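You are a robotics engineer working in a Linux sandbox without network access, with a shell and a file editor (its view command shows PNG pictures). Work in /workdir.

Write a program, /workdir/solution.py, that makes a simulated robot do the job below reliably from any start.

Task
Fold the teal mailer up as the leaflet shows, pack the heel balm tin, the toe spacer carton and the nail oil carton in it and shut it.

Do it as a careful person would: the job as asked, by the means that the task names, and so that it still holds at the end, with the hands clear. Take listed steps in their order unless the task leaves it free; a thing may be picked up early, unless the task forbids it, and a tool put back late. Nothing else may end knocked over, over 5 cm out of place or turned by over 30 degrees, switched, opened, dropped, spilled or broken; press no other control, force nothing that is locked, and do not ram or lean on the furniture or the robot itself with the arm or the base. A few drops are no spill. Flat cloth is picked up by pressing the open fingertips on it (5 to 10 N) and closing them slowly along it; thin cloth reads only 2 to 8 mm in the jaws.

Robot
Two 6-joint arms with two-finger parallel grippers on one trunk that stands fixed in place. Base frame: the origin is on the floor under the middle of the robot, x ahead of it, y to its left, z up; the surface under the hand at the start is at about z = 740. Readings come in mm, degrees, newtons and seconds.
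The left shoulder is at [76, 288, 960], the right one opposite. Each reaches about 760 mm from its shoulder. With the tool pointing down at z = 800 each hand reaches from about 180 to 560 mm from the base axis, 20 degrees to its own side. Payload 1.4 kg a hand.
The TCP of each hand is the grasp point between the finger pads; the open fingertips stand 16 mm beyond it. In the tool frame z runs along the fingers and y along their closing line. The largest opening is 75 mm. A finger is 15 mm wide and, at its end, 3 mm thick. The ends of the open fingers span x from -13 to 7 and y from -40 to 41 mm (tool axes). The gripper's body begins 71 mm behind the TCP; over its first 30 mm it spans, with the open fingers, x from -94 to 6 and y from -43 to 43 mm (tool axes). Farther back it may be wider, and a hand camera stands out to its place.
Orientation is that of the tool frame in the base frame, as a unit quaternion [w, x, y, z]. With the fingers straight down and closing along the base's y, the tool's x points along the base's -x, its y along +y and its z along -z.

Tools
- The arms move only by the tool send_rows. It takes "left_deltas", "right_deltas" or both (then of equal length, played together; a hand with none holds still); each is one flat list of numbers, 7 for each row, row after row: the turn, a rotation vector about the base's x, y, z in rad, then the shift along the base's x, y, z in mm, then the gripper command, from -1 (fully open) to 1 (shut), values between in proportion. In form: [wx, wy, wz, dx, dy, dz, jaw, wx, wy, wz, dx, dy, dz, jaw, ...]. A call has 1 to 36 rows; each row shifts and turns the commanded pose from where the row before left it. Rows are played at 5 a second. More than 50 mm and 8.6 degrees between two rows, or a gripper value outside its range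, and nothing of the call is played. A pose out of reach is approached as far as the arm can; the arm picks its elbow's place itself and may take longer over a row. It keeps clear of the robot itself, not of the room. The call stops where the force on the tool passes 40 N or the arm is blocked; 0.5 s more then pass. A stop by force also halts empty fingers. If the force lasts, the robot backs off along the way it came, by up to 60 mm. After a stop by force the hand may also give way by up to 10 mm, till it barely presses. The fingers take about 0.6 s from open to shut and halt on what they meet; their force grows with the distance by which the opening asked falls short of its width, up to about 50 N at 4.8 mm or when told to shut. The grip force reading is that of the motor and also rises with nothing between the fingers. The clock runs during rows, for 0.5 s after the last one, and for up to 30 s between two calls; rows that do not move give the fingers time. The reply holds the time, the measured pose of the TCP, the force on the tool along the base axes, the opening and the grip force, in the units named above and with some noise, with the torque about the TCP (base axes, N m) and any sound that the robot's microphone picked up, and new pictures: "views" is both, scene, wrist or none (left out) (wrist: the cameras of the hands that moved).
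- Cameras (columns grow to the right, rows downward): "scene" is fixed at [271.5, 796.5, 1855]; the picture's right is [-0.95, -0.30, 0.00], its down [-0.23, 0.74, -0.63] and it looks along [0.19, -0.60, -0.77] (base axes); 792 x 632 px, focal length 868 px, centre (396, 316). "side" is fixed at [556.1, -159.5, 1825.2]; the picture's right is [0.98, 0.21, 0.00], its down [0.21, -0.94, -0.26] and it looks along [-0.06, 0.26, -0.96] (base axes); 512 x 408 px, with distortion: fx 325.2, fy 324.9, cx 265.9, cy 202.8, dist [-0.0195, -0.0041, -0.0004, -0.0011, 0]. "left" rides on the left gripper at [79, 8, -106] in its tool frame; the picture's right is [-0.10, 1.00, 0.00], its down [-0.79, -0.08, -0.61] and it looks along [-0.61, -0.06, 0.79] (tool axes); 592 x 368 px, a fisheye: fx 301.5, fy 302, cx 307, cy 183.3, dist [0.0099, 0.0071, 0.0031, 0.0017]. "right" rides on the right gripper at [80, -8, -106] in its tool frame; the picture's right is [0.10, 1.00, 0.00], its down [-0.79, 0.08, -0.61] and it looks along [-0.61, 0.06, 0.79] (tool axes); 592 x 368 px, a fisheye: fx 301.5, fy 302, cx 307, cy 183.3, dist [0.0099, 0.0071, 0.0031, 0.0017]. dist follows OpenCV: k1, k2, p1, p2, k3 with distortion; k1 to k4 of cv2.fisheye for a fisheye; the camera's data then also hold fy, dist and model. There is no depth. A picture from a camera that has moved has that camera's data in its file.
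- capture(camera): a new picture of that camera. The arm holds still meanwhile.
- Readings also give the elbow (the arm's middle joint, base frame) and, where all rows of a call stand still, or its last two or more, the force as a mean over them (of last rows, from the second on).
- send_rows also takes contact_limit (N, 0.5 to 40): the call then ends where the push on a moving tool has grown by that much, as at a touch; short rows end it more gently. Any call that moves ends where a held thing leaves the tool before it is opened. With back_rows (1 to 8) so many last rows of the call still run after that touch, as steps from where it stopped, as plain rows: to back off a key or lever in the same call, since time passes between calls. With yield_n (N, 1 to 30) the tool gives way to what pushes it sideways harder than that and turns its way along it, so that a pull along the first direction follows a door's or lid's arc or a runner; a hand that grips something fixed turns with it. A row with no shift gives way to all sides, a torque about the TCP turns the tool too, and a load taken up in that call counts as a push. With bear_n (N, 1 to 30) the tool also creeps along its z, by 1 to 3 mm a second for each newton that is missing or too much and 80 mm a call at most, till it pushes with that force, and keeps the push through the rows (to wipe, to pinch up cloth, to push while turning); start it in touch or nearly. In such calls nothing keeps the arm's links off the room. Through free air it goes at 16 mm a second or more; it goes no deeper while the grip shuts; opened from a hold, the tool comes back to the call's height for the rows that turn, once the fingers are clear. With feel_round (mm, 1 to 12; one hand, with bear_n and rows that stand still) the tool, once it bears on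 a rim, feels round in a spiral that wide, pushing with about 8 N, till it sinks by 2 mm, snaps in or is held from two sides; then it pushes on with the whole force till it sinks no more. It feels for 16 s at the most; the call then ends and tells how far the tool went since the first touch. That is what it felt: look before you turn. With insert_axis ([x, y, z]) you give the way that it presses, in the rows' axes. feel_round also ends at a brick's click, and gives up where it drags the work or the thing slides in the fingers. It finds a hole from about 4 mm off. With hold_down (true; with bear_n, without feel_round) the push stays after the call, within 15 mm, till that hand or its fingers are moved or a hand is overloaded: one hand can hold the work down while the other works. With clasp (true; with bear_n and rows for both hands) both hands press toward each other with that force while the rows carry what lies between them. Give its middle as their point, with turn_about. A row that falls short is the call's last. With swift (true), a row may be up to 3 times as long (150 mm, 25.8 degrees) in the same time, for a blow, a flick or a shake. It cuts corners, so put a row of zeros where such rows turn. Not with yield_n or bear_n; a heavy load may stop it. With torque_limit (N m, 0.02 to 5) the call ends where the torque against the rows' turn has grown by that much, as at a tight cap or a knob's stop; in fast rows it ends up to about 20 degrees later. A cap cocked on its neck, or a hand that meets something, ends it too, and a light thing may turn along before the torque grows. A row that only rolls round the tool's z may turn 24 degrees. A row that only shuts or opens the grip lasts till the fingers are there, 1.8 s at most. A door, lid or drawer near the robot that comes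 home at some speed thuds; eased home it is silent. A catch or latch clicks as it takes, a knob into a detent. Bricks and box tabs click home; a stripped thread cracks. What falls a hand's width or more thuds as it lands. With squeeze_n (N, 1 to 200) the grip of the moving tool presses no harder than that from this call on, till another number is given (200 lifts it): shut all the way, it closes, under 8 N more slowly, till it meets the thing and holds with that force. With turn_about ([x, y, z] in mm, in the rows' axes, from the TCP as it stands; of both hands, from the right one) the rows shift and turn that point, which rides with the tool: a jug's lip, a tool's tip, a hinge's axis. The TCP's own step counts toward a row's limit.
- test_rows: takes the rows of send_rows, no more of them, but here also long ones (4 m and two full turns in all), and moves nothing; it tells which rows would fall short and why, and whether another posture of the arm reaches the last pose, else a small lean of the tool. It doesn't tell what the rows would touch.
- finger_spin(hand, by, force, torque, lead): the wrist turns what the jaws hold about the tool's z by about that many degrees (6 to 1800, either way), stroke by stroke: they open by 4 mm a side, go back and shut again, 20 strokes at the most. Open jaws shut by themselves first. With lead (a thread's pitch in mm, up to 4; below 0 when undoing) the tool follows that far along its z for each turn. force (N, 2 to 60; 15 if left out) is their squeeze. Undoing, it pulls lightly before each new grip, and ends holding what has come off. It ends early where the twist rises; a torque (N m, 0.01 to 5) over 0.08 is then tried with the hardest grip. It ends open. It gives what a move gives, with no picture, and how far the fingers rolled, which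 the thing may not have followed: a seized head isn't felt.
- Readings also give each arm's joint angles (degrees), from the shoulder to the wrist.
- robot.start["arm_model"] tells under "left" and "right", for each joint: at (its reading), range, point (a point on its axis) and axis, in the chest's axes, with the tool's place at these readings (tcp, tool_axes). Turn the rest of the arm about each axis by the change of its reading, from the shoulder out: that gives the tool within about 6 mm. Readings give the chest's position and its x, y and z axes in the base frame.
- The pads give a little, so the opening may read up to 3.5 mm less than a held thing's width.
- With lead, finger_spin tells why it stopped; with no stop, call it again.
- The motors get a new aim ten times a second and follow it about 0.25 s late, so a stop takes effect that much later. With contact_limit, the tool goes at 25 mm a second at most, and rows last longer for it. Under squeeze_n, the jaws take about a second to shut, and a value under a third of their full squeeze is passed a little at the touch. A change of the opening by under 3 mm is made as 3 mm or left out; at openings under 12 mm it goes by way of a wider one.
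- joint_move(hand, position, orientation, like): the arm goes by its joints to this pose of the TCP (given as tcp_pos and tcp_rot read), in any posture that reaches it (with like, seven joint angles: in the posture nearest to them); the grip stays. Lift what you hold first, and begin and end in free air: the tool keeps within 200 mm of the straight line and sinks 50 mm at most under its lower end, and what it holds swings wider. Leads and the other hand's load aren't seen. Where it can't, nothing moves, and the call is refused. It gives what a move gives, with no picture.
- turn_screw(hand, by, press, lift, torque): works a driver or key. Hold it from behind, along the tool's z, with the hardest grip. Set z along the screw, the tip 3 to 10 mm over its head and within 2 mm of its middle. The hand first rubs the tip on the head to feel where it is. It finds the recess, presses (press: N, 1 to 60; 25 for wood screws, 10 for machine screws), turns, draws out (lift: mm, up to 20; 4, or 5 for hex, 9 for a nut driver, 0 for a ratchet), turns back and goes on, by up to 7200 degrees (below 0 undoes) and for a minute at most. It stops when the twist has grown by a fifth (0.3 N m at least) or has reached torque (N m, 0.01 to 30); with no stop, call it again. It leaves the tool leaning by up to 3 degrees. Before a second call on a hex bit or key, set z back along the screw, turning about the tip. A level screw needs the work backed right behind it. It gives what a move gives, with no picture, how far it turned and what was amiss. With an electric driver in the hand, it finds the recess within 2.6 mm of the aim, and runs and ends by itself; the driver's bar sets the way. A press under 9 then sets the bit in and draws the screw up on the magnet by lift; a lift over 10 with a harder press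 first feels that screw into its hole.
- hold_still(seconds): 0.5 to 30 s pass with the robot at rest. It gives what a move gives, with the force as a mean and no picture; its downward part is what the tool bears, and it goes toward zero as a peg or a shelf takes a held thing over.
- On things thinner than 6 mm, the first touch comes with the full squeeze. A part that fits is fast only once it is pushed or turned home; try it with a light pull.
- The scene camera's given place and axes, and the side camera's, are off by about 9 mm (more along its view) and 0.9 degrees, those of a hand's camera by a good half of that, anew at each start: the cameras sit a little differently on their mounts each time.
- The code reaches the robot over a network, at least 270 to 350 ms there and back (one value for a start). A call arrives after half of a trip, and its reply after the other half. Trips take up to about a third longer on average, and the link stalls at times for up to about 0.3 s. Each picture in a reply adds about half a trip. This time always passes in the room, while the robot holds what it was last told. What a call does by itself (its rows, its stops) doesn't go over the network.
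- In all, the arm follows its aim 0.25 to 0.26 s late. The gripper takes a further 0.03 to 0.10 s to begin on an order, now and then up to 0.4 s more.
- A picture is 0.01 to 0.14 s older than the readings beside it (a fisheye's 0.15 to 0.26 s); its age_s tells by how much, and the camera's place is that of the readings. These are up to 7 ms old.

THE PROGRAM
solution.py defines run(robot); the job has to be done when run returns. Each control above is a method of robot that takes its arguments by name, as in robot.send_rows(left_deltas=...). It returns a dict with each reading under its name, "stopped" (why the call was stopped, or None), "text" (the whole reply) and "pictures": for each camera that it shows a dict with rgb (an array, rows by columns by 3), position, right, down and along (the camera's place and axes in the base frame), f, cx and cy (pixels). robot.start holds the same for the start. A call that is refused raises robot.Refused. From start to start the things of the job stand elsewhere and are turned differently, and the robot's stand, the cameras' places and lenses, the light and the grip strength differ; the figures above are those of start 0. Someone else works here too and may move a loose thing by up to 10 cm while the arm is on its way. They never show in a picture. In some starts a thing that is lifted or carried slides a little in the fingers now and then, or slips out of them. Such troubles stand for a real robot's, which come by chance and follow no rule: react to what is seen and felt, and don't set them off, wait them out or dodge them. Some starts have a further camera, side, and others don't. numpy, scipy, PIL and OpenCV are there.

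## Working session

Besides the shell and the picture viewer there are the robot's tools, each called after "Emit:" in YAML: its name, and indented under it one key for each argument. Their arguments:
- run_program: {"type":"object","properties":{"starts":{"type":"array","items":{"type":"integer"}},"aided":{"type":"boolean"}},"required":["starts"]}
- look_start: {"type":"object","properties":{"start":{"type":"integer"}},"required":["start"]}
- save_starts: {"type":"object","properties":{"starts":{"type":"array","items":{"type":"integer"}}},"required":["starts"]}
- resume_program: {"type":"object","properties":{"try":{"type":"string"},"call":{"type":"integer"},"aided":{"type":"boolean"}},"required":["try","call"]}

Start 0 reads:
time_s: 0.0
left_tcp_pos: [324.2, 74.0, 954.1]
left_tcp_rot: [0.0, 0.003, 1.0, -0.004]
left_force: [0.3, -0.2, -0.1]
left_moment: [0.01, -0.03, 0.0]
left_width: 75.0
left_grasp_force: 0.1
left_joint angles: [36.1, 24.4, 0.0, 80.8, 74.6, 89.6, 35.8]
left_elbow: [164.2, 224.0, 1199.8]
right_tcp_pos: [324.9, -224.1, 1012.0]
right_tcp_rot: [0.001, 0.002, 1.0, 0.004]
right_force: [0.1, 0.0, -0.7]
right_moment: [0.03, -0.01, -0.01]
right_width: 75.0
right_grasp_force: 0.0
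right_joint angles: [13.6, 10.3, 0.0, 86.0, 83.4, 89.7, 13.8]
right_elbow: [125.0, -284.1, 1219.9]
chest position: [-0.0, 0.1, 960.0]
chest axes: [[1.0, -0.0004, 0.0], [0.0004, 1.0, 0.0], [0.0, 0.0, 1.0]]
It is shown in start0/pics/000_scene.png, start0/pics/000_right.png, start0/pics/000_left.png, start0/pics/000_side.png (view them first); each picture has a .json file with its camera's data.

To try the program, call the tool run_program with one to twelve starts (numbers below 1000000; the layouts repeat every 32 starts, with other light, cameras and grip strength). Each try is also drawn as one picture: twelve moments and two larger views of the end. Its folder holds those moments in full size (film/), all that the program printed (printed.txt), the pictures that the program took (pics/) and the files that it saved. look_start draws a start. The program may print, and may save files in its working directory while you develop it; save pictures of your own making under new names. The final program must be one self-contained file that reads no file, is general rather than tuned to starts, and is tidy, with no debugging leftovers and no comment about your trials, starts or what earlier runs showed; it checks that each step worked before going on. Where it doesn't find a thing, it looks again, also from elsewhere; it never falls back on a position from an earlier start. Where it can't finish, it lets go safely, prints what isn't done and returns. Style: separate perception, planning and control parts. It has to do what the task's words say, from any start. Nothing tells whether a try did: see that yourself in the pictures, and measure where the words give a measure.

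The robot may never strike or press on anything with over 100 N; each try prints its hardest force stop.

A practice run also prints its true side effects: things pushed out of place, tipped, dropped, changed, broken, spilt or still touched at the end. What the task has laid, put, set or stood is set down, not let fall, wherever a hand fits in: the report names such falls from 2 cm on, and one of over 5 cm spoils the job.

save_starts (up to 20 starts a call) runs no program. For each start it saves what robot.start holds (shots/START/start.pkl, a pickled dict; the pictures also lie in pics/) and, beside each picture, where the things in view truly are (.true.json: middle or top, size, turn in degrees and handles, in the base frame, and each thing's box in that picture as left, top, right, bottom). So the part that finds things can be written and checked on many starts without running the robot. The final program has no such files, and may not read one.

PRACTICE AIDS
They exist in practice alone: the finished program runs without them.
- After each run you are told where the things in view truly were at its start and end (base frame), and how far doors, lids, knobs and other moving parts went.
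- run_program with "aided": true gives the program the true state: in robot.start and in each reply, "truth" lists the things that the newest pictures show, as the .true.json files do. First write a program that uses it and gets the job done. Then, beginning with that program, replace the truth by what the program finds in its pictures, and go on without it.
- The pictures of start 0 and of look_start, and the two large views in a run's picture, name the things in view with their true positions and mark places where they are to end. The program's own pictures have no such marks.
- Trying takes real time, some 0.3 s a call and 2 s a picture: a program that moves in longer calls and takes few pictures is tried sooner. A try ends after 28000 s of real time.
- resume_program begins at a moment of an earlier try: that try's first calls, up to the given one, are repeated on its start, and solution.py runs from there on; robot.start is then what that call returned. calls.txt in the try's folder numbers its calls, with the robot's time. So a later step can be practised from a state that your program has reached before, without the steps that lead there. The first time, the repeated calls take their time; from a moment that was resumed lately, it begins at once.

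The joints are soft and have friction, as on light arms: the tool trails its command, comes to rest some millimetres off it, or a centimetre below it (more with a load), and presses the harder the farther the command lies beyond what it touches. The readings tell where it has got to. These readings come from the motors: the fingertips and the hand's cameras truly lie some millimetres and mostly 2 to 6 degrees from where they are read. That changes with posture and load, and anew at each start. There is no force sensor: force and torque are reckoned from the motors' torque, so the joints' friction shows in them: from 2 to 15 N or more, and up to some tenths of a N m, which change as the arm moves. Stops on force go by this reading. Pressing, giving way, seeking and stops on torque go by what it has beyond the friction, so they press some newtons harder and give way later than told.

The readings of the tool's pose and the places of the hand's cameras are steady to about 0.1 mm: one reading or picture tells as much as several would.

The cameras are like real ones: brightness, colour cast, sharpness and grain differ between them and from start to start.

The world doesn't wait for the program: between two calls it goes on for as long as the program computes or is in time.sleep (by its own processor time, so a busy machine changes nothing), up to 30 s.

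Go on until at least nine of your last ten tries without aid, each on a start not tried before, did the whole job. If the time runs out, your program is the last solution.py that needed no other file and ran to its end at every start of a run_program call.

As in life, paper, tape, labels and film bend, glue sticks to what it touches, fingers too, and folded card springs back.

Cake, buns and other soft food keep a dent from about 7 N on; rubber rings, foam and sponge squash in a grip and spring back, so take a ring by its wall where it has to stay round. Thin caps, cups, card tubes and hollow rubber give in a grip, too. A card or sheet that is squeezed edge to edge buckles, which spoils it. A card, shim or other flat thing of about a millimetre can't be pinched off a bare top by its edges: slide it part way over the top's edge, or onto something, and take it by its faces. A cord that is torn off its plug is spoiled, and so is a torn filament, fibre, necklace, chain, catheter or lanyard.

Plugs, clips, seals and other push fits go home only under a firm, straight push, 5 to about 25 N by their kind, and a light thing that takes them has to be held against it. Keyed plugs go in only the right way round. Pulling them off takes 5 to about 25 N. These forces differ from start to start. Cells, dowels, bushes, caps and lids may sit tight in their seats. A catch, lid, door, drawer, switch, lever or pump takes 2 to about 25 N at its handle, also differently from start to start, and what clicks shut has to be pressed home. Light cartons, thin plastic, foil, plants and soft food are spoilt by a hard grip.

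```bash
cd /workdir; ls -laR . | head -50; for f in start0/pics/*.json; do echo $f; cat $f; echo; done; nproc; free -g; python3 -c "import cv2, scipy, numpy; print(cv2.__version__, scipy.__version__, numpy.__version__)"
```

```text
.:
total 16
drwxr-xr-x  4 agent agent 4096 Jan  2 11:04 .
drwxr-xr-x 22 root  root  4096 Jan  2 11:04 ..
drwxr-xr-x  2 agent agent 4096 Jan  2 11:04 pics
drwxr-xr-x  3 agent agent 4096 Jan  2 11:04 start0

./pics:
total 8
drwxr-xr-x 2 agent agent 4096 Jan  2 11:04 .
drwxr-xr-x 4 agent agent 4096 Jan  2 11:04 ..

./start0:
total 12
drwxr-xr-x 3 agent agent 4096 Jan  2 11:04 .
drwxr-xr-x 4 agent agent 4096 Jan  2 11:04 ..
drwxr-xr-x 2 agent agent 4096 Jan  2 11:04 pics

./start0/pics:
total 1676
drwxr-xr-x 2 agent agent   4096 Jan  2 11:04 .
drwxr-xr-x 3 agent agent   4096 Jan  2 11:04 ..
-rw-r--r-- 1 agent agent    272 Jan  1  1970 000_left.json
-rw-r--r-- 1 agent agent 310441 Jan  1  1970 000_left.png
-rw-r--r-- 1 agent agent    269 Jan  1  1970 000_right.json
-rw-r--r-- 1 agent agent 320437 Jan  1  1970 000_right.png
-rw-r--r-- 1 agent agent    195 Jan  1  1970 000_scene.json
-rw-r--r-- 1 agent agent 753925 Jan  1  1970 000_scene.png
-rw-r--r-- 1 agent agent    274 Jan  1  1970 000_side.json
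-rw-r--r-- 1 agent agent 298738 Jan  1  1970 000_side.png
start0/pics/000_left.json
{"position": [243.9, 82.5, 1061.3], "right": [0.1019, 0.9947, -0.0099], "down": [0.7864, -0.0745, 0.6133], "along": [0.6093, -0.0703, -0.7898], "f": 301.5, "cx": 307.0, "cy": 183.3, "fy": 302.0, "dist": [0.0099, 0.0071, 0.0031, 0.0017], "model": "fisheye", "age_s": 0.209}
start0/pics/000_right.json
{"position": [244.3, -231.8, 1117.6], "right": [-0.0945, 0.9956, 0.0045], "down": [0.7852, 0.0717, 0.615], "along": [0.612, 0.0617, -0.7884], "f": 301.5, "cx": 307.0, "cy": 183.3, "fy": 302.0, "dist": [0.0099, 0.0071, 0.0031, 0.0017], "model": "fisheye", "age_s": 0.19}
start0/pics/000_scene.json
{"position": [271.5, 796.5, 1855.0], "right": [-0.9539, -0.3001, 0.0], "down": [-0.2323, 0.7384, -0.6331], "along": [0.19, -0.6039, -0.7741], "f": 868.2, "cx": 396.0, "cy": 316.0, "age_s": 0.121}
start0/pics/000_side.json
{"position": [556.1, -159.5, 1825.2], "right": [0.9771, 0.2129, 0.0], "down": [0.2054, -0.9427, -0.263], "along": [-0.056, 0.257, -0.9648], "f": 325.2, "cx": 265.9, "cy": 202.8, "fy": 324.9, "dist": [-0.0195, -0.0041, -0.0004, -0.0011, 0], "model": "radial", "age_s": 0.111}
2
               total        used        free      shared  buff/cache   available
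Mem:               3           0           3           0           0           3
Swap:              0           0           0
4.12.0 1.16.1 2.3.5
```

View /workdir/start0/pics/000_scene.png

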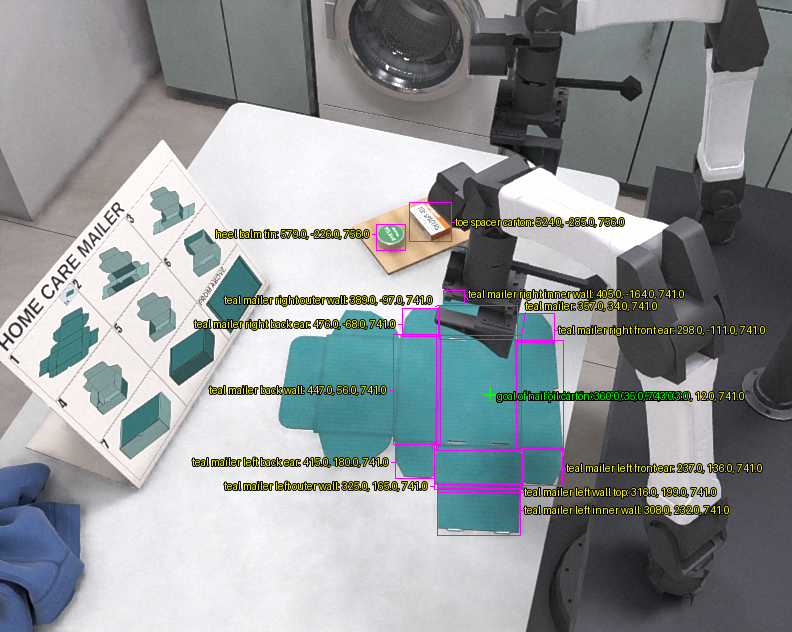

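View /workdir/start0/pics/000_side.png

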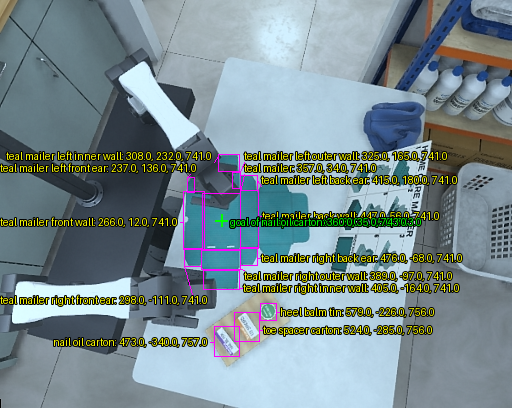

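View /workdir/start0/pics/000_left.png

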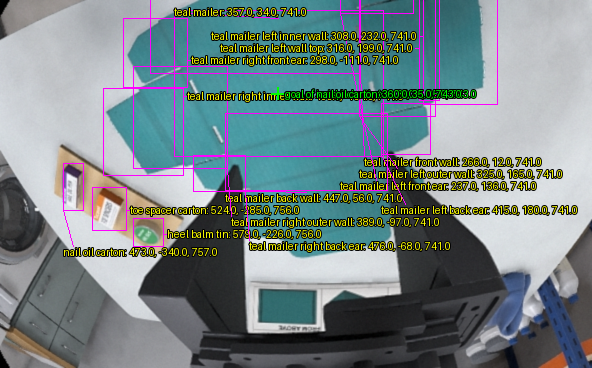

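View /workdir/start0/pics/000_right.png

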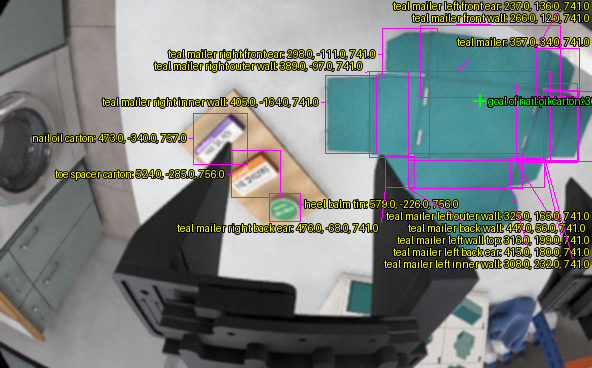

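Emit:
save_starts:
  starts: [0,1,2,3,4,5,6,7,8,9,10,11,12,13,14,15]

```text
shots/0: start.pkl, pics/000_scene.true.json, pics/000_right.true.json, pics/000_left.true.json, pics/000_side.true.json
shots/1: start.pkl, pics/000_scene.true.json, pics/000_right.true.json, pics/000_left.true.json, pics/000_side.true.json
shots/2: start.pkl, pics/000_scene.true.json, pics/000_right.true.json, pics/000_left.true.json, pics/000_side.true.json
shots/3: start.pkl, pics/000_scene.true.json, pics/000_right.true.json, pics/000_left.true.json, pics/000_side.true.json
shots/4: start.pkl, pics/000_scene.true.json, pics/000_right.true.json, pics/000_left.true.json, pics/000_side.true.json
shots/5: start.pkl, pics/000_scene.true.json, pics/000_right.true.json, pics/000_left.true.json, pics/000_side.true.json
shots/6: start.pkl, pics/000_scene.true.json, pics/000_right.true.json, pics/000_left.true.json, pics/000_side.true.json
shots/7: start.pkl, pics/000_scene.true.json, pics/000_right.true.json, pics/000_left.true.json, pics/000_side.true.json
shots/8: start.pkl, pics/000_scene.true.json, pics/000_right.true.json, pics/000_left.true.json, pics/000_side.true.json
shots/9: start.pkl, pics/000_scene.true.json, pics/000_right.true.json, pics/000_left.true.json, pics/000_side.true.json
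shots/10: start.pkl, pics/000_scene.true.json, pics/000_right.true.json, pics/000_left.true.json, pics/000_side.true.json
shots/11: start.pkl, pics/000_scene.true.json, pics/000_right.true.json, pics/000_left.true.json, pics/000_side.true.json
shots/12: start.pkl, pics/000_scene.true.json, pics/000_right.true.json, pics/000_left.true.json, pics/000_side.true.json
shots/13: start.pkl, pics/000_scene.true.json, pics/000_right.true.json, pics/000_left.true.json, pics/000_side.true.json
shots/14: start.pkl, pics/000_scene.true.json, pics/000_right.true.json, pics/000_left.true.json, pics/000_side.true.json
shots/15: start.pkl, pics/000_scene.true.json, pics/000_right.true.json, pics/000_left.true.json, pics/000_side.true.json
```

```bash
cd /workdir; ls -R shots/0; cat shots/0/pics/000_scene.true.json; python3 -c "
import pickle
d=pickle.load(open('shots/0/start.pkl','rb'))
for k,v in d.items():
    if k!='pictures': print(k,':',v)
for k,v in d['pictures'].items(): print(k,{a:(b if a!='rgb' else b.shape) for a,b in v.items()})
"
```

```text
shots/0:
pics
start.pkl

shots/0/pics:
000_left.json
000_left.png
000_left.true.json
000_right.json
000_right.png
000_right.true.json
000_scene.json
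000_scene.png
000_scene.true.json
000_side.json
000_side.png
000_side.true.json
{"time_s": 0.0, "things": [{"name": "teal mailer", "centre": [357.0, 34.0, 741.0], "size": [206.0, 123.0, 3.0], "yaw": -76.0, "tilt": 0, "foot_top_z": [740.0, 743.0], "box": [436, 335, 521, 450]}, {"name": "heel balm tin", "centre": [579.0, -226.0, 756.0], "size": [50.0, 50.0, 17.0], "yaw": 132.0, "tilt": 0, "foot_top_z": [748.0, 765.0], "box": [376, 224, 405, 250]}, {"name": "teal mailer inside", "top": [360.0, 35.0, 743.0], "size": [162.0, 96.0], "yaw": -76.0}, {"name": "toe spacer carton", "centre": [524.0, -285.0, 756.0], "size": [76.0, 42.0, 17.0], "yaw": 137.0, "tilt": 0, "foot_top_z": [748.0, 765.0], "box": [409, 202, 451, 241]}, {"name": "nail oil carton", "centre": [473.0, -340.0, 757.0], "size": [84.0, 30.0, 18.0], "yaw": 142.0, "tilt": 0, "foot_top_z": [748.0, 766.0]}, {"name": "teal mailer front wall", "centre": [266.0, 12.0, 741.0], "moves": "turns", "axis": [-0.24, 0.97, 0.0], "pivot": [297.0, 19.0, 741.0], "now": 0.0, "shut_open": [90.0, 0.0], "box": [516, 340, 563, 451]}, {"name": "teal mailer left outer wall", "centre": [325.0, 165.0, 741.0], "moves": "turns", "axis": [0.97, 0.24, 0.0], "pivot": [332.0, 134.0, 741.0], "now": 0.0, "shut_open": [90.0, 0.0], "box": [434, 445, 523, 489]}, {"name": "teal mailer left front ear", "centre": [237.0, 136.0, 741.0], "handles": [[236.0, 158.0, 741.0]], "moves": "turns", "axis": [0.97, 0.24, 0.0], "pivot": [242.0, 109.0, 741.0], "now": -0.0, "shut_open": [90.0, 0.0], "box": [522, 448, 562, 485]}, {"name": "teal mailer back wall", "centre": [447.0, 56.0, 741.0], "moves": "turns", "axis": [0.24, -0.97, 0.0], "pivot": [416.0, 49.0, 741.0], "now": -0.0, "shut_open": [90.0, 0.0], "box": [393, 334, 440, 444]}, {"name": "teal mailer left wall top",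 "centre": [316.0, 199.0, 741.0], "moves": "turns", "axis": [0.97, 0.24, 0.0], "pivot": [317.0, 196.0, 741.0], "now": 0.0, "shut_open": [90.0, 0.0], "box": [437, 484, 520, 492]}, {"name": "teal mailer left back ear", "centre": [415.0, 180.0, 741.0], "handles": [[406.0, 200.0, 741.0]], "moves": "turns", "axis": [0.97, 0.24, 0.0], "pivot": [424.0, 153.0, 741.0], "now": 0.0, "shut_open": [90.0, 0.0], "box": [395, 441, 434, 478]}, {"name": "teal mailer left inner wall", "centre": [308.0, 232.0, 741.0], "handles": [[303.0, 255.0, 741.0]], "moves": "turns", "axis": [0.97, 0.24, 0.0], "pivot": [315.0, 202.0, 741.0], "now": 0.0, "shut_open": [90.0, 0.0], "box": [437, 488, 520, 535]}, {"name": "teal mailer right outer wall", "centre": [389.0, -97.0, 741.0], "moves": "turns", "axis": [-0.97, -0.24, 0.0], "pivot": [381.0, -66.0, 741.0], "now": 0.0, "shut_open": [90.0, 0.0], "box": [439, 305, 517, 339]}, {"name": "teal mailer right front ear", "centre": [298.0, -111.0, 741.0], "handles": [[307.0, -132.0, 741.0]], "moves": "turns", "axis": [-0.97, -0.24, 0.0], "pivot": [289.0, -85.0, 741.0], "now": -0.0, "shut_open": [90.0, 0.0], "box": [517, 313, 554, 342]}, {"name": "teal mailer right inner wall", "centre": [405.0, -164.0, 741.0], "handles": [[411.0, -187.0, 741.0]], "moves": "turns", "axis": [-0.97, -0.24, 0.0], "pivot": [398.0, -134.0, 741.0], "now": 0.0, "shut_open": [90.0, 0.0], "box": [443, 290, 464, 303]}, {"name": "teal mailer right back ear", "centre": [476.0, -68.0, 741.0], "handles": [[477.0, -90.0, 741.0]], "moves": "turns", "axis": [-0.97, -0.24, 0.0], "pivot": [471.0, -41.0, 741.0], "now": 0.0, "shut_open": [90.0, 0.0], "box": [402, 308, 438, 336]}]}stopped : None
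text : time_s: 0.0
left_tcp_pos: [324.2, 74.0, 954.1]
left_tcp_rot: [0.0, 0.003, 1.0, -0.004]
left_force: [0.3, -0.2, -0.1]
left_moment: [0.01, -0.03, 0.0]
left_width: 75.0
left_grasp_force: 0.1
left_joint angles: [36.1, 24.4, 0.0, 80.8, 74.6, 89.6, 35.8]
left_elbow: [164.2, 224.0, 1199.8]
right_tcp_pos: [324.9, -224.1, 1012.0]
right_tcp_rot: [0.001, 0.002, 1.0, 0.004]
right_force: [0.1, 0.0, -0.7]
right_moment: [0.03, -0.01, -0.01]
right_width: 75.0
right_grasp_force: 0.0
right_joint angles: [13.6, 10.3, 0.0, 86.0, 83.4, 89.7, 13.8]
right_elbow: [125.0, -284.1, 1219.9]
chest position: [-0.0, 0.1, 960.0]
chest axes: [[1.0, -0.0004, 0.0], [0.0004, 1.0, 0.0], [0.0, 0.0, 1.0]]
time_s : 0.0
left_tcp_pos : [324.2, 74.0, 954.1]
left_tcp_rot : [0.0, 0.003, 1.0, -0.004]
left_force : [0.3, -0.2, -0.1]
left_moment : [0.01, -0.03, 0.0]
left_width : 75.0
left_grasp_force : 0.1
left_joint angles : [36.1, 24.4, 0.0, 80.8, 74.6, 89.6, 35.8]
left_elbow : [164.2, 224.0, 1199.8]
right_tcp_pos : [324.9, -224.1, 1012.0]
right_tcp_rot : [0.001, 0.002, 1.0, 0.004]
right_force : [0.1, 0.0, -0.7]
right_moment : [0.03, -0.01, -0.01]
right_width : 75.0
right_grasp_force : 0.0
right_joint angles : [13.6, 10.3, 0.0, 86.0, 83.4, 89.7, 13.8]
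right_elbow : [125.0, -284.1, 1219.9]
chest position : [-0.0, 0.1, 960.0]
chest axes : [[1.0, -0.0004, 0.0], [0.0004, 1.0, 0.0], [0.0, 0.0, 1.0]]
arm_model : {'left': {'at': [36.09, 24.36, 0.0, 80.83, 74.56, 89.58, 35.82], 'range': [[-148.0, 173.0], [-88.0, 118.0], [0.0, 0.0], [2.0, 175.0], [-88.0, 88.0], [2.0, 178.0], [-118.0, 118.0]], 'point': [[60.0, 300.0, -40.9], [76.1, 288.2, 0.0], [76.1, 288.2, 0.0], [164.1, 224.1, 240.5], [367.9, 75.5, 234.2], [400.1, 52.1, 160.4], [368.2, 75.1, 124.9]], 'axis': [[0.0, 0.0, -1.0], [0.589, 0.8081, 0.0], [0.0, 0.0, 0.0], [0.589, 0.8081, 0.0], [0.589, 0.8081, 0.0], [0.8081, -0.589, 0.0043], [0.0008, 0.0085, 1.0]], 'slides': [False, False, False, False, False, False, False], 'tcp': [324.1, 74.1, -6.1], 'tool_axes': [[-1.0, 0.0046, 0.0007], [0.0046, 1.0, -0.0085], [-0.0008, -0.0085, -1.0]]}, 'right': {'at': [13.65, 10.3, 0.0, 86.04, 83.45, 89.68, 13.83], 'range': [[-148.0, 173.0], [-88.0, 118.0], [0.0, 0.0], [2.0, 175.0], [-88.0, 88.0], [2.0, 178.0], [-118.0, 118.0]], 'point': [[60.0, -300.0, -40.9], [79.4, -295.3, 0.0], [79.4, -295.3, 0.0], [125.3, -284.1, 259.7], [368.4, -225.1, 292.3], [407.0, -215.7, 218.5], [368.7, -224.8, 183.0]], 'axis': [[0.0, 0.0, 1.0], [-0.2359, 0.9718, 0.0], [0.0, 0.0, 0.0], [-0.2359, 0.9718, 0.0], [-0.2359, 0.9718, 0.0], [-0.9718, -0.2359, -0.0038], [0.0024, 0.0063, -1.0]], 'slides': [False, False, False, False, False, False, False], 'tcp': [325.0, -223.9, 51.9], 'tool_axes': [[-1.0, 0.0031, -0.0024], [0.0031, 1.0, 0.0063], [0.0024, 0.0063, -1.0]]}}
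scene {'position': array([ 271.5,  796.5, 1855. ]), 'right': array([-0.9539, -0.3001,  0.    ]), 'down': array([-0.2323,  0.7384, -0.6331]), 'along': array([ 0.19  , -0.6039, -0.7741]), 'f': 868.2, 'cx': 396.0, 'cy': 316.0, 'age_s': 0.121, 'rgb': (632, 792, 3)}
right {'position': array([ 244.3, -231.8, 1117.6]), 'right': array([-0.0945,  0.9956,  0.0045]), 'down': array([0.7852, 0.0717, 0.615 ]), 'along': array([ 0.612 ,  0.0617, -0.7884]), 'f': 301.5, 'cx': 307.0, 'cy': 183.3, 'fy': 302.0, 'dist': array([0.0099, 0.0071, 0.0031, 0.0017]), 'model': 'fisheye', 'age_s': 0.19, 'rgb': (368, 592, 3)}
left {'position': array([ 243.9,   82.5, 1061.3]), 'right': array([ 0.1019,  0.9947, -0.0099]), 'down': array([ 0.7864, -0.0745,  0.6133]), 'along': array([ 0.6093, -0.0703, -0.7898]), 'f': 301.5, 'cx': 307.0, 'cy': 183.3, 'fy': 302.0, 'dist': array([0.0099, 0.0071, 0.0031, 0.0017]), 'model': 'fisheye', 'age_s': 0.209, 'rgb': (368, 592, 3)}
side {'position': array([ 556.1, -159.5, 1825.2]), 'right': array([0.9771, 0.2129, 0.    ]), 'down': array([ 0.2054, -0.9427, -0.263 ]), 'along': array([-0.056 ,  0.257 , -0.9648]), 'f': 325.2, 'cx': 265.9, 'cy': 202.8, 'fy': 324.9, 'dist': array([-0.0195, -0.0041, -0.0004, -0.0011,  0.    ]), 'model': 'radial', 'age_s': 0.111, 'rgb': (408, 512, 3)}
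```

Emit:
save_starts:
  starts: [16,17,18,19,20,21,22,23,24,25,26,27,28,29,30,31]

```text
shots/16: start.pkl, pics/000_scene.true.json, pics/000_right.true.json, pics/000_left.true.json, pics/000_side.true.json
shots/17: start.pkl, pics/000_scene.true.json, pics/000_right.true.json, pics/000_left.true.json, pics/000_side.true.json
shots/18: start.pkl, pics/000_scene.true.json, pics/000_right.true.json, pics/000_left.true.json, pics/000_side.true.json
shots/19: start.pkl, pics/000_scene.true.json, pics/000_right.true.json, pics/000_left.true.json, pics/000_side.true.json
shots/20: start.pkl, pics/000_scene.true.json, pics/000_right.true.json, pics/000_left.true.json, pics/000_side.true.json
shots/21: start.pkl, pics/000_scene.true.json, pics/000_right.true.json, pics/000_left.true.json, pics/000_side.true.json
shots/22: start.pkl, pics/000_scene.true.json, pics/000_right.true.json, pics/000_left.true.json, pics/000_side.true.json
shots/23: start.pkl, pics/000_scene.true.json, pics/000_right.true.json, pics/000_left.true.json, pics/000_side.true.json
shots/24: start.pkl, pics/000_scene.true.json, pics/000_right.true.json, pics/000_left.true.json, pics/000_side.true.json
shots/25: start.pkl, pics/000_scene.true.json, pics/000_right.true.json, pics/000_left.true.json, pics/000_side.true.json
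shots/26: start.pkl, pics/000_scene.true.json, pics/000_right.true.json, pics/000_left.true.json, pics/000_side.true.json
shots/27: start.pkl, pics/000_scene.true.json, pics/000_right.true.json, pics/000_left.true.json, pics/000_side.true.json
shots/28: start.pkl, pics/000_scene.true.json, pics/000_right.true.json, pics/000_left.true.json, pics/000_side.true.json
shots/29: start.pkl, pics/000_scene.true.json, pics/000_right.true.json, pics/000_left.true.json, pics/000_side.true.json
shots/30: start.pkl, pics/000_scene.true.json, pics/000_right.true.json, pics/000_left.true.json, pics/000_side.true.json
shots/31: start.pkl, pics/000_scene.true.json, pics/000_right.true.json, pics/000_left.true.json, pics/000_side.true.json
```

```bash
cd /workdir; mkdir -p v; cat > tab.py <<'E'
import json,pickle,glob,numpy as np
for s in range(32):
    d=pickle.load(open(f'shots/{s}/start.pkl','rb'))
    T={}
    for f in glob.glob(f'shots/{s}/pics/*.true.json'):
        for t in json.load(open(f))['things']: T[t['name']]=t
    m=T['teal mailer']
    print(s,list(d['pictures']),m['centre'],m['size'],m['yaw'],'| cam',d['pictures']['scene']['position'],d['pictures']['scene']['f'], d['pictures']['scene']['rgb'].shape)
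    print('    ',[(n,t.get('centre',t.get('top')),t.get('size'),t.get('yaw')) for n,t in T.items() if 'wall' not in n and ' ear' not in n and n!='teal mailer'], d['left_tcp_pos'],d['right_tcp_pos'])
E
python3 tab.py
python3 -c "
import cv2,numpy as np
for k in range(4):
    ims=[cv2.resize(cv2.imread(f'shots/{s}/pics/000_scene.png'),(495,395),interpolation=cv2.INTER_AREA) for s in range(8*k,8*k+8)]
    cv2.imwrite(f'v/scenes{k}.png',np.vstack([np.hstack(ims[:4]),np.hstack(ims[4:])]))
im=cv2.imread('shots/0/pics/000_scene.png')
cv2.imwrite('v/leaf0.png',cv2.resize(im[130:500,0:280],None,fx=3.5,fy=3.5,interpolation=cv2.INTER_CUBIC))
"
```

```text
0 ['scene', 'right', 'left', 'side'] [357.0, 34.0, 741.0] [206.0, 123.0, 3.0] -76.0 | cam [ 271.5  796.5 1855. ] 868.2 (632, 792, 3)
     [('heel balm tin', [579.0, -226.0, 756.0], [50.0, 50.0, 17.0], 132.0), ('teal mailer inside', [360.0, 35.0, 743.0], [162.0, 96.0], -76.0), ('toe spacer carton', [524.0, -285.0, 756.0], [76.0, 42.0, 17.0], 137.0), ('nail oil carton', [473.0, -340.0, 757.0], [84.0, 30.0, 18.0], 142.0)] [324.2, 74.0, 954.1] [324.9, -224.1, 1012.0]
1 ['scene', 'right', 'left', 'side'] [471.0, 233.0, 741.0] [206.0, 123.0, 3.0] -78.0 | cam [  92.2 1343.3 1895.6] 868.2 (632, 792, 3)
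     [('heel balm tin', [454.0, -249.0, 756.0], [50.0, 50.0, 17.0], 8.0), ('teal mailer inside', [475.0, 234.0, 743.0], [162.0, 96.0], -78.0), ('toe spacer carton', [435.0, -170.0, 756.0], [76.0, 42.0, 17.0], 14.0), ('nail oil carton', [418.0, -97.0, 757.0], [84.0, 30.0, 18.0], 19.0), ('order board', [436.0, -173.0, 744.0], [130.0, 240.0, 8.0], 14.0)] [351.5, 182.6, 953.0] [310.5, -120.8, 953.5]
2 ['scene', 'right', 'left', 'side'] [306.0, 136.0, 741.0] [206.0, 123.0, 3.0] -75.0 | cam [ 259.5  691.1 1558.1] 680.2 (632, 792, 3)
     [('heel balm tin', [518.0, -147.0, 756.0], [50.0, 50.0, 17.0], 95.0), ('teal mailer inside', [310.0, 137.0, 743.0], [162.0, 96.0], -75.0), ('toe spacer carton', [438.0, -162.0, 756.0], [76.0, 42.0, 17.0], 101.0), ('nail oil carton', [364.0, -176.0, 757.0], [84.0, 30.0, 18.0], 106.0), ('order board', [441.0, -161.0, 744.0], [130.0, 240.0, 8.0], 100.0)] [250.6, 105.7, 1022.5] [288.8, -167.4, 988.3]
3 ['scene', 'right', 'left', 'side'] [405.0, 256.0, 741.0] [206.0, 123.0, 3.0] -127.0 | cam [-125.1 1088.3 1625.2] 868.2 (632, 792, 3)
     [('heel balm tin', [262.0, -85.0, 756.0], [50.0, 50.0, 17.0], -100.0), ('teal mailer inside', [408.0, 254.0, 743.0], [162.0, 96.0], -127.0), ('toe spacer carton', [342.0, -93.0, 756.0], [76.0, 42.0, 17.0], -95.0), ('nail oil carton', [417.0, -100.0, 757.0], [84.0, 30.0, 18.0], -90.0), ('order board', [339.0, -92.0, 744.0], [130.0, 240.0, 8.0], -95.0), ('teal mailer right lid wing', [485.0, 53.0, 741.0], None, None)] [297.7, 259.3, 984.7] [320.7, -86.5, 953.3]
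4 ['scene', 'right', 'left', 'side'] [448.0, 195.0, 741.0] [206.0, 123.0, 3.0] -105.0 | cam [ 258.9  783.8 1400.4] 669.4 (632, 792, 3)
     [('heel balm tin', [447.0, -228.0, 756.0], [50.0, 50.0, 17.0], -54.0), ('teal mailer inside', [452.0, 194.0, 743.0], [162.0, 96.0], -105.0), ('toe spacer carton', [507.0, -174.0, 756.0], [76.0, 42.0, 17.0], -49.0), ('nail oil carton', [564.0, -125.0, 757.0], [84.0, 30.0, 18.0], -44.0)] [292.7, 162.1, 994.7] [264.3, -457.0, 1003.6]
5 ['scene', 'right', 'left', 'side'] [393.0, 211.0, 741.0] [206.0, 123.0, 3.0] -78.0 | cam [ 946.1  452.4 1522.6] 612.5 (632, 792, 3)
     [('heel balm tin', [478.0, -283.0, 756.0], [50.0, 50.0, 17.0], 33.0), ('teal mailer inside', [397.0, 212.0, 743.0], [162.0, 96.0], -78.0), ('toe spacer carton', [428.0, -219.0, 756.0], [76.0, 42.0, 17.0], 38.0), ('nail oil carton', [382.0, -160.0, 757.0], [84.0, 30.0, 18.0], 43.0), ('order board', [430.0, -221.0, 744.0], [130.0, 240.0, 8.0], 38.0)] [310.5, 119.3, 953.1] [307.1, -127.5, 988.3]
6 ['scene', 'right', 'left', 'side'] [470.0, 353.0, 741.0] [206.0, 123.0, 3.0] -74.0 | cam [ 262.3 -570.3 1590.6] 868.2 (632, 792, 3)
     [('heel balm tin', [423.0, -137.0, 756.0], [50.0, 50.0, 17.0], -63.0), ('teal mailer inside', [474.0, 354.0, 743.0], [162.0, 96.0], -74.0), ('toe spacer carton', [492.0, -94.0, 756.0], [76.0, 42.0, 17.0], -58.0), ('nail oil carton', [556.0, -55.0, 757.0], [84.0, 30.0, 18.0], -53.0)] [325.1, 291.0, 1025.8] [297.4, -404.1, 951.1]
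7 ['scene', 'right', 'left', 'side'] [374.0, 121.0, 741.0] [206.0, 123.0, 3.0] -104.0 | cam [ 348.   682.3 1459. ] 630.5 (632, 792, 3)
     [('heel balm tin', [421.0, -224.0, 756.0], [50.0, 50.0, 17.0], -153.0), ('teal mailer inside', [378.0, 120.0, 743.0], [162.0, 96.0], -104.0), ('toe spacer carton', [464.0, -293.0, 756.0], [76.0, 42.0, 17.0], -148.0), ('nail oil carton', [504.0, -356.0, 757.0], [84.0, 30.0, 18.0], -143.0), ('teal mailer right lid wing', [527.0, -35.0, 741.0], None, None)] [268.2, 56.4, 953.2] [228.3, -503.2, 1000.4]
8 ['scene', 'right', 'left', 'side'] [355.0, 279.0, 741.0] [206.0, 123.0, 3.0] -89.0 | cam [ 280.9 -538.2 1624.3] 868.2 (632, 792, 3)
     [('heel balm tin', [345.0, -125.0, 756.0], [50.0, 50.0, 17.0], -76.0), ('teal mailer inside', [359.0, 279.0, 743.0], [162.0, 96.0], -89.0), ('toe spacer carton', [421.0, -98.0, 756.0], [76.0, 42.0, 17.0], -70.0), ('nail oil carton', [492.0, -73.0, 757.0], [84.0, 30.0, 18.0], -65.0)] [323.6, 289.8, 951.8] [294.4, -413.3, 951.2]
9 ['scene', 'right', 'left', 'side'] [471.0, 69.0, 741.0] [206.0, 123.0, 3.0] -57.0 | cam [ 403.9  575.8 1582.7] 647.9 (632, 792, 3)
     [('heel balm tin', [597.0, -354.0, 756.0], [50.0, 50.0, 17.0], 59.0), ('teal mailer inside', [475.0, 71.0, 743.0], [162.0, 96.0], -57.0), ('toe spacer carton', [524.0, -320.0, 756.0], [76.0, 42.0, 17.0], 65.0), ('nail oil carton', [456.0, -287.0, 757.0], [84.0, 30.0, 18.0], 70.0)] [272.5, 29.1, 953.9] [265.5, -582.3, 955.3]
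10 ['scene', 'right', 'left', 'side'] [372.0, 156.0, 741.0] [206.0, 123.0, 3.0] -103.0 | cam [ 286.2  489.5 1652. ] 659.3 (632, 792, 3)
     [('heel balm tin', [511.0, -99.0, 756.0], [50.0, 50.0, 17.0], 154.0), ('teal mailer inside', [375.0, 155.0, 743.0], [162.0, 96.0], -103.0), ('toe spacer carton', [482.0, -175.0, 756.0], [76.0, 42.0, 17.0], 159.0), ('nail oil carton', [456.0, -245.0, 757.0], [84.0, 30.0, 18.0], 164.0), ('teal mailer right lid wing', [527.0, 2.0, 741.0], None, None)] [257.5, 86.9, 1006.4] [257.8, -464.6, 1012.5]
11 ['scene', 'right', 'left', 'side'] [403.0, -1.0, 741.0] [206.0, 123.0, 3.0] -55.0 | cam [  21.5 -746.9 1364.3] 833.4 (632, 792, 3)
     [('heel balm tin', [325.0, -248.0, 756.0], [50.0, 50.0, 17.0], -173.0), ('teal mailer inside', [406.0, 2.0, 743.0], [162.0, 96.0], -55.0), ('toe spacer carton', [342.0, -327.0, 756.0], [76.0, 42.0, 17.0], -168.0), ('nail oil carton', [358.0, -401.0, 757.0], [84.0, 30.0, 18.0], -163.0), ('order board', [341.0, -324.0, 744.0], [130.0, 240.0, 8.0], -168.0), ('teal mailer left lid wing', [489.0, 200.0, 741.0], None, None)] [272.8, 19.6, 954.0] [291.8, -266.8, 1013.7]
12 ['scene', 'right', 'left', 'side'] [432.0, 80.0, 741.0] [206.0, 123.0, 3.0] -110.0 | cam [ 200.2  339.6 1681.2] 663.2 (632, 792, 3)
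     [('heel balm tin', [512.0, -217.0, 756.0], [50.0, 50.0, 17.0], 178.0), ('teal mailer inside', [436.0, 79.0, 743.0], [162.0, 96.0], -110.0), ('toe spacer carton', [516.0, -298.0, 756.0], [76.0, 42.0, 17.0], -177.0), ('nail oil carton', [520.0, -373.0, 757.0], [84.0, 30.0, 18.0], -172.0)] [266.4, 58.6, 987.6] [269.5, -577.8, 954.4]
13 ['scene', 'right', 'left', 'side'] [446.0, 69.0, 741.0] [206.0, 123.0, 3.0] -108.0 | cam [-152.5  783.  2246.7] 868.2 (632, 792, 3)
     [('heel balm tin', [354.0, -211.0, 756.0], [50.0, 50.0, 17.0], 172.0), ('teal mailer inside', [450.0, 68.0, 743.0], [162.0, 96.0], -108.0), ('toe spacer carton', [351.0, -292.0, 756.0], [76.0, 42.0, 17.0], 178.0), ('nail oil carton', [347.0, -367.0, 757.0], [84.0, 30.0, 18.0], -177.0), ('order board', [351.0, -289.0, 744.0], [130.0, 240.0, 8.0], 177.0)] [273.1, 16.9, 953.8] [331.8, -287.5, 1029.8]
14 ['scene', 'right', 'left', 'side'] [333.0, 173.0, 741.0] [206.0, 123.0, 3.0] -104.0 | cam [  64.2  979.3 1709. ] 868.2 (632, 792, 3)
     [('heel balm tin', [294.0, -322.0, 756.0], [50.0, 50.0, 17.0], -15.0), ('teal mailer inside', [337.0, 172.0, 743.0], [162.0, 96.0], -104.0), ('toe spacer carton', [307.0, -242.0, 756.0], [76.0, 42.0, 17.0], -9.0), ('nail oil carton', [320.0, -168.0, 757.0], [84.0, 30.0, 18.0], -4.0), ('order board', [307.0, -245.0, 744.0], [130.0, 240.0, 8.0], -9.0), ('teal mailer right lid wing', [486.0, 17.0, 741.0], None, None)] [264.0, 73.9, 1014.6] [338.4, -202.3, 952.7]
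15 ['scene', 'right', 'left', 'side'] [435.0, 121.0, 741.0] [206.0, 123.0, 3.0] -115.0 | cam [ 584.8  594.3 1607.6] 661.3 (632, 792, 3)
     [('heel balm tin', [565.0, -183.0, 756.0], [50.0, 50.0, 17.0], 108.0), ('teal mailer inside', [439.0, 119.0, 743.0], [162.0, 96.0], -115.0), ('toe spacer carton', [490.0, -215.0, 756.0], [76.0, 42.0, 17.0], 113.0), ('nail oil carton', [421.0, -244.0, 757.0], [84.0, 30.0, 18.0], 118.0), ('teal mailer right lid wing', [555.0, -62.0, 741.0], None, None)] [325.3, 72.3, 954.0] [244.5, -482.2, 1010.5]
16 ['scene', 'right', 'left', 'side'] [390.0, 177.0, 741.0] [206.0, 123.0, 3.0] -86.0 | cam [ 154.8 -618.3 1862.2] 868.2 (632, 792, 3)
     [('heel balm tin', [477.0, -246.0, 756.0], [50.0, 50.0, 17.0], 48.0), ('teal mailer inside', [394.0, 178.0, 743.0], [162.0, 96.0], -86.0), ('toe spacer carton', [412.0, -197.0, 756.0], [76.0, 42.0, 17.0], 53.0), ('nail oil carton', [352.0, -152.0, 757.0], [84.0, 30.0, 18.0], 58.0), ('order board', [415.0, -199.0, 744.0], [130.0, 240.0, 8.0], 53.0)] [312.8, 111.5, 989.6] [352.6, -176.6, 953.4]
17 ['scene', 'right', 'left', 'side'] [461.0, 253.0, 741.0] [206.0, 123.0, 3.0] -126.0 | cam [ 473.2  576.8 1688.5] 667.2 (632, 792, 3)
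     [('heel balm tin', [540.0, -80.0, 756.0], [50.0, 50.0, 17.0], 113.0), ('teal mailer inside', [464.0, 250.0, 743.0], [162.0, 96.0], -126.0), ('toe spacer carton', [468.0, -118.0, 756.0], [76.0, 42.0, 17.0], 118.0), ('nail oil carton', [402.0, -153.0, 757.0], [84.0, 30.0, 18.0], 123.0), ('teal mailer right lid wing', [544.0, 51.0, 741.0], None, None)] [329.8, 219.3, 952.9] [283.2, -432.9, 952.2]
18 ['scene', 'right', 'left', 'side'] [464.0, 138.0, 741.0] [206.0, 123.0, 3.0] -92.0 | cam [ 208.3  414.8 1666.6] 639.8 (632, 792, 3)
     [('heel balm tin', [558.0, -162.0, 756.0], [50.0, 50.0, 17.0], 170.0), ('teal mailer inside', [468.0, 138.0, 743.0], [162.0, 96.0], -92.0), ('toe spacer carton', [551.0, -243.0, 756.0], [76.0, 42.0, 17.0], 175.0), ('nail oil carton', [545.0, -317.0, 757.0], [84.0, 30.0, 18.0], -180.0)] [258.3, 84.3, 1017.0] [301.9, -547.4, 953.8]
19 ['scene', 'right', 'left', 'side'] [448.0, 123.0, 741.0] [206.0, 123.0, 3.0] -87.0 | cam [ 313.   617.1 1529.1] 746.0 (632, 792, 3)
     [('heel balm tin', [401.0, -197.0, 756.0], [50.0, 50.0, 17.0], -155.0), ('teal mailer inside', [452.0, 123.0, 743.0], [162.0, 96.0], -87.0), ('toe spacer carton', [442.0, -267.0, 756.0], [76.0, 42.0, 17.0], -150.0), ('nail oil carton', [479.0, -332.0, 757.0], [84.0, 30.0, 18.0], -145.0), ('order board', [440.0, -265.0, 744.0], [130.0, 240.0, 8.0], -150.0)] [269.5, 48.7, 992.9] [338.4, -201.5, 976.6]
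20 ['scene', 'right', 'left', 'side'] [365.0, -18.0, 741.0] [206.0, 123.0, 3.0] -123.0 | cam [ 225.8  692.9 1339.8] 868.2 (632, 792, 3)
     [('heel balm tin', [386.0, -335.0, 756.0], [50.0, 50.0, 17.0], 82.0), ('teal mailer inside', [368.0, -20.0, 743.0], [162.0, 96.0], -123.0), ('toe spacer carton', [306.0, -332.0, 756.0], [76.0, 42.0, 17.0], 88.0), ('nail oil carton', [231.0, -328.0, 757.0], [84.0, 30.0, 18.0], 93.0), ('order board', [309.0, -332.0, 744.0], [130.0, 240.0, 8.0], 87.0), ('teal mailer right lid wing', [457.0, -216.0, 741.0], None, None)] [269.3, -30.7, 954.7] [282.1, -393.9, 952.7]
21 ['scene', 'right', 'left', 'side'] [465.0, 249.0, 741.0] [206.0, 123.0, 3.0] -66.0 | cam [ 344.6 1105.1 1669.9] 868.2 (632, 792, 3)
     [('heel balm tin', [559.0, -85.0, 756.0], [50.0, 50.0, 17.0], 98.0), ('teal mailer inside', [468.0, 250.0, 743.0], [162.0, 96.0], -66.0), ('toe spacer carton', [480.0, -104.0, 756.0], [76.0, 42.0, 17.0], 104.0), ('nail oil carton', [407.0, -121.0, 757.0], [84.0, 30.0, 18.0], 109.0)] [317.7, 234.4, 1026.4] [355.9, -479.2, 951.8]
22 ['scene', 'right', 'left', 'side'] [457.0, 189.0, 741.0] [206.0, 123.0, 3.0] -89.0 | cam [ 301.9  600.6 1625.6] 639.0 (632, 792, 3)
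     [('heel balm tin', [759.0, -187.0, 756.0], [50.0, 50.0, 17.0], 65.0), ('teal mailer inside', [461.0, 189.0, 743.0], [162.0, 96.0], -89.0), ('toe spacer carton', [683.0, -160.0, 756.0], [76.0, 42.0, 17.0], 71.0), ('nail oil carton', [612.0, -135.0, 757.0], [84.0, 30.0, 18.0], 76.0)] [298.6, 148.5, 1012.5] [266.7, -458.5, 993.3]
23 ['scene', 'right', 'left', 'side'] [405.0, 69.0, 741.0] [206.0, 123.0, 3.0] -89.0 | cam [ 175.3  943.  1525.7] 868.2 (632, 792, 3)
     [('heel balm tin', [460.0, -300.0, 756.0], [50.0, 50.0, 17.0], -63.0), ('teal mailer inside', [409.0, 70.0, 743.0], [162.0, 96.0], -89.0), ('toe spacer carton', [529.0, -258.0, 756.0], [76.0, 42.0, 17.0], -58.0), ('nail oil carton', [593.0, -218.0, 757.0], [84.0, 30.0, 18.0], -53.0)] [271.2, 37.9, 953.9] [276.9, -572.9, 955.7]
24 ['scene', 'right', 'left', 'side'] [436.0, 176.0, 741.0] [206.0, 123.0, 3.0] -76.0 | cam [ 134.  -812.5 1902.2] 868.2 (632, 792, 3)
     [('heel balm tin', [658.0, -270.0, 756.0], [50.0, 50.0, 17.0], 66.0), ('teal mailer inside', [440.0, 177.0, 743.0], [162.0, 96.0], -76.0), ('toe spacer carton', [582.0, -244.0, 756.0], [76.0, 42.0, 17.0], 71.0), ('nail oil carton', [511.0, -220.0, 757.0], [84.0, 30.0, 18.0], 76.0)] [303.7, 141.3, 983.8] [252.2, -477.9, 1002.4]
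25 ['scene', 'right', 'left', 'side'] [460.0, 90.0, 741.0] [206.0, 123.0, 3.0] -75.0 | cam [ 400.8  687.9 1540. ] 681.3 (632, 792, 3)
     [('heel balm tin', [347.0, -311.0, 756.0], [50.0, 50.0, 17.0], -4.0), ('teal mailer inside', [464.0, 91.0, 743.0], [162.0, 96.0], -75.0), ('toe spacer carton', [346.0, -230.0, 756.0], [76.0, 42.0, 17.0], 1.0), ('nail oil carton', [345.0, -155.0, 757.0], [84.0, 30.0, 18.0], 6.0), ('order board', [346.0, -233.0, 744.0], [130.0, 240.0, 8.0], 1.0)] [256.5, 90.7, 1018.6] [308.4, -248.0, 952.6]
26 ['scene', 'right', 'left', 'side'] [391.0, 235.0, 741.0] [206.0, 123.0, 3.0] -85.0 | cam [ 170.4 1300.7 2042. ] 868.2 (632, 792, 3)
     [('heel balm tin', [248.0, -282.0, 756.0], [50.0, 50.0, 17.0], -70.0), ('teal mailer inside', [395.0, 235.0, 743.0], [162.0, 96.0], -85.0), ('toe spacer carton', [321.0, -247.0, 756.0], [76.0, 42.0, 17.0], -64.0), ('nail oil carton', [389.0, -215.0, 757.0], [84.0, 30.0, 18.0], -59.0), ('order board', [318.0, -248.0, 744.0], [130.0, 240.0, 8.0], -64.0), ('teal mailer right lid wing', [586.0, 137.0, 741.0], None, None)] [259.9, 77.9, 986.0] [313.6, -109.9, 991.4]
27 ['scene', 'right', 'left', 'side'] [397.0, 178.0, 741.0] [206.0, 123.0, 3.0] -101.0 | cam [-526.3  896.9 1943.9] 868.2 (632, 792, 3)
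     [('heel balm tin', [495.0, -274.0, 756.0], [50.0, 50.0, 17.0], 58.0), ('teal mailer inside', [401.0, 177.0, 743.0], [162.0, 96.0], -101.0), ('toe spacer carton', [422.0, -238.0, 756.0], [76.0, 42.0, 17.0], 63.0), ('nail oil carton', [355.0, -204.0, 757.0], [84.0, 30.0, 18.0], 68.0), ('order board', [425.0, -239.0, 744.0], [130.0, 240.0, 8.0], 63.0), ('teal mailer right lid wing', [558.0, 29.0, 741.0], None, None)] [261.8, 72.6, 998.2] [281.6, -178.5, 1006.0]
28 ['scene', 'right', 'left', 'side'] [421.0, 283.0, 741.0] [206.0, 123.0, 3.0] -92.0 | cam [  -4.9 1232.6 1542.3] 868.2 (632, 792, 3)
     [('heel balm tin', [287.0, -172.0, 756.0], [50.0, 50.0, 17.0], -80.0), ('teal mailer inside', [425.0, 282.0, 743.0], [162.0, 96.0], -92.0), ('toe spacer carton', [365.0, -150.0, 756.0], [76.0, 42.0, 17.0], -74.0), ('nail oil carton', [437.0, -130.0, 757.0], [84.0, 30.0, 18.0], -69.0), ('order board', [362.0, -151.0, 744.0], [130.0, 240.0, 8.0], -74.0), ('teal mailer right lid wing', [601.0, 160.0, 741.0], None, None)] [350.2, 183.0, 952.2] [326.6, -70.6, 953.7]
29 ['scene', 'right', 'left', 'side'] [374.0, 233.0, 741.0] [206.0, 123.0, 3.0] -76.0 | cam [  34.4  822.8 1341.5] 703.1 (632, 792, 3)
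     [('heel balm tin', [444.0, -214.0, 756.0], [50.0, 50.0, 17.0], 63.0), ('teal mailer inside', [378.0, 234.0, 743.0], [162.0, 96.0], -76.0), ('toe spacer carton', [369.0, -183.0, 756.0], [76.0, 42.0, 17.0], 68.0), ('nail oil carton', [300.0, -155.0, 757.0], [84.0, 30.0, 18.0], 73.0), ('order board', [372.0, -184.0, 744.0], [130.0, 240.0, 8.0], 68.0)] [353.6, 172.7, 953.4] [360.7, -159.1, 953.3]
30 ['scene', 'right', 'left', 'side'] [438.0, 176.0, 741.0] [206.0, 123.0, 3.0] -108.0 | cam [ -10.6  455.2 1626.1] 715.5 (632, 792, 3)
     [('heel balm tin', [495.0, -271.0, 756.0], [50.0, 50.0, 17.0], 81.0), ('teal mailer inside', [442.0, 175.0, 743.0], [162.0, 96.0], -108.0), ('toe spacer carton', [415.0, -266.0, 756.0], [76.0, 42.0, 17.0], 87.0), ('nail oil carton', [340.0, -261.0, 757.0], [84.0, 30.0, 18.0], 92.0), ('order board', [418.0, -266.0, 744.0], [130.0, 240.0, 8.0], 86.0)] [315.1, 113.8, 953.2] [374.7, -205.1, 952.7]
31 ['scene', 'right', 'left', 'side'] [404.0, 186.0, 741.0] [206.0, 123.0, 3.0] -119.0 | cam [-275.7  646.1 1726.4] 868.2 (632, 792, 3)
     [('heel balm tin', [450.0, -305.0, 756.0], [50.0, 50.0, 17.0], 15.0), ('teal mailer inside', [408.0, 184.0, 743.0], [162.0, 96.0], -119.0), ('toe spacer carton', [421.0, -229.0, 756.0], [76.0, 42.0, 17.0], 21.0), ('nail oil carton', [395.0, -159.0, 757.0], [84.0, 30.0, 18.0], 26.0), ('order board', [422.0, -232.0, 744.0], [130.0, 240.0, 8.0], 21.0), ('teal mailer right lid wing', [511.0, -4.0, 741.0], None, None)] [307.7, 126.3, 983.2] [305.7, -133.2, 953.6]
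```

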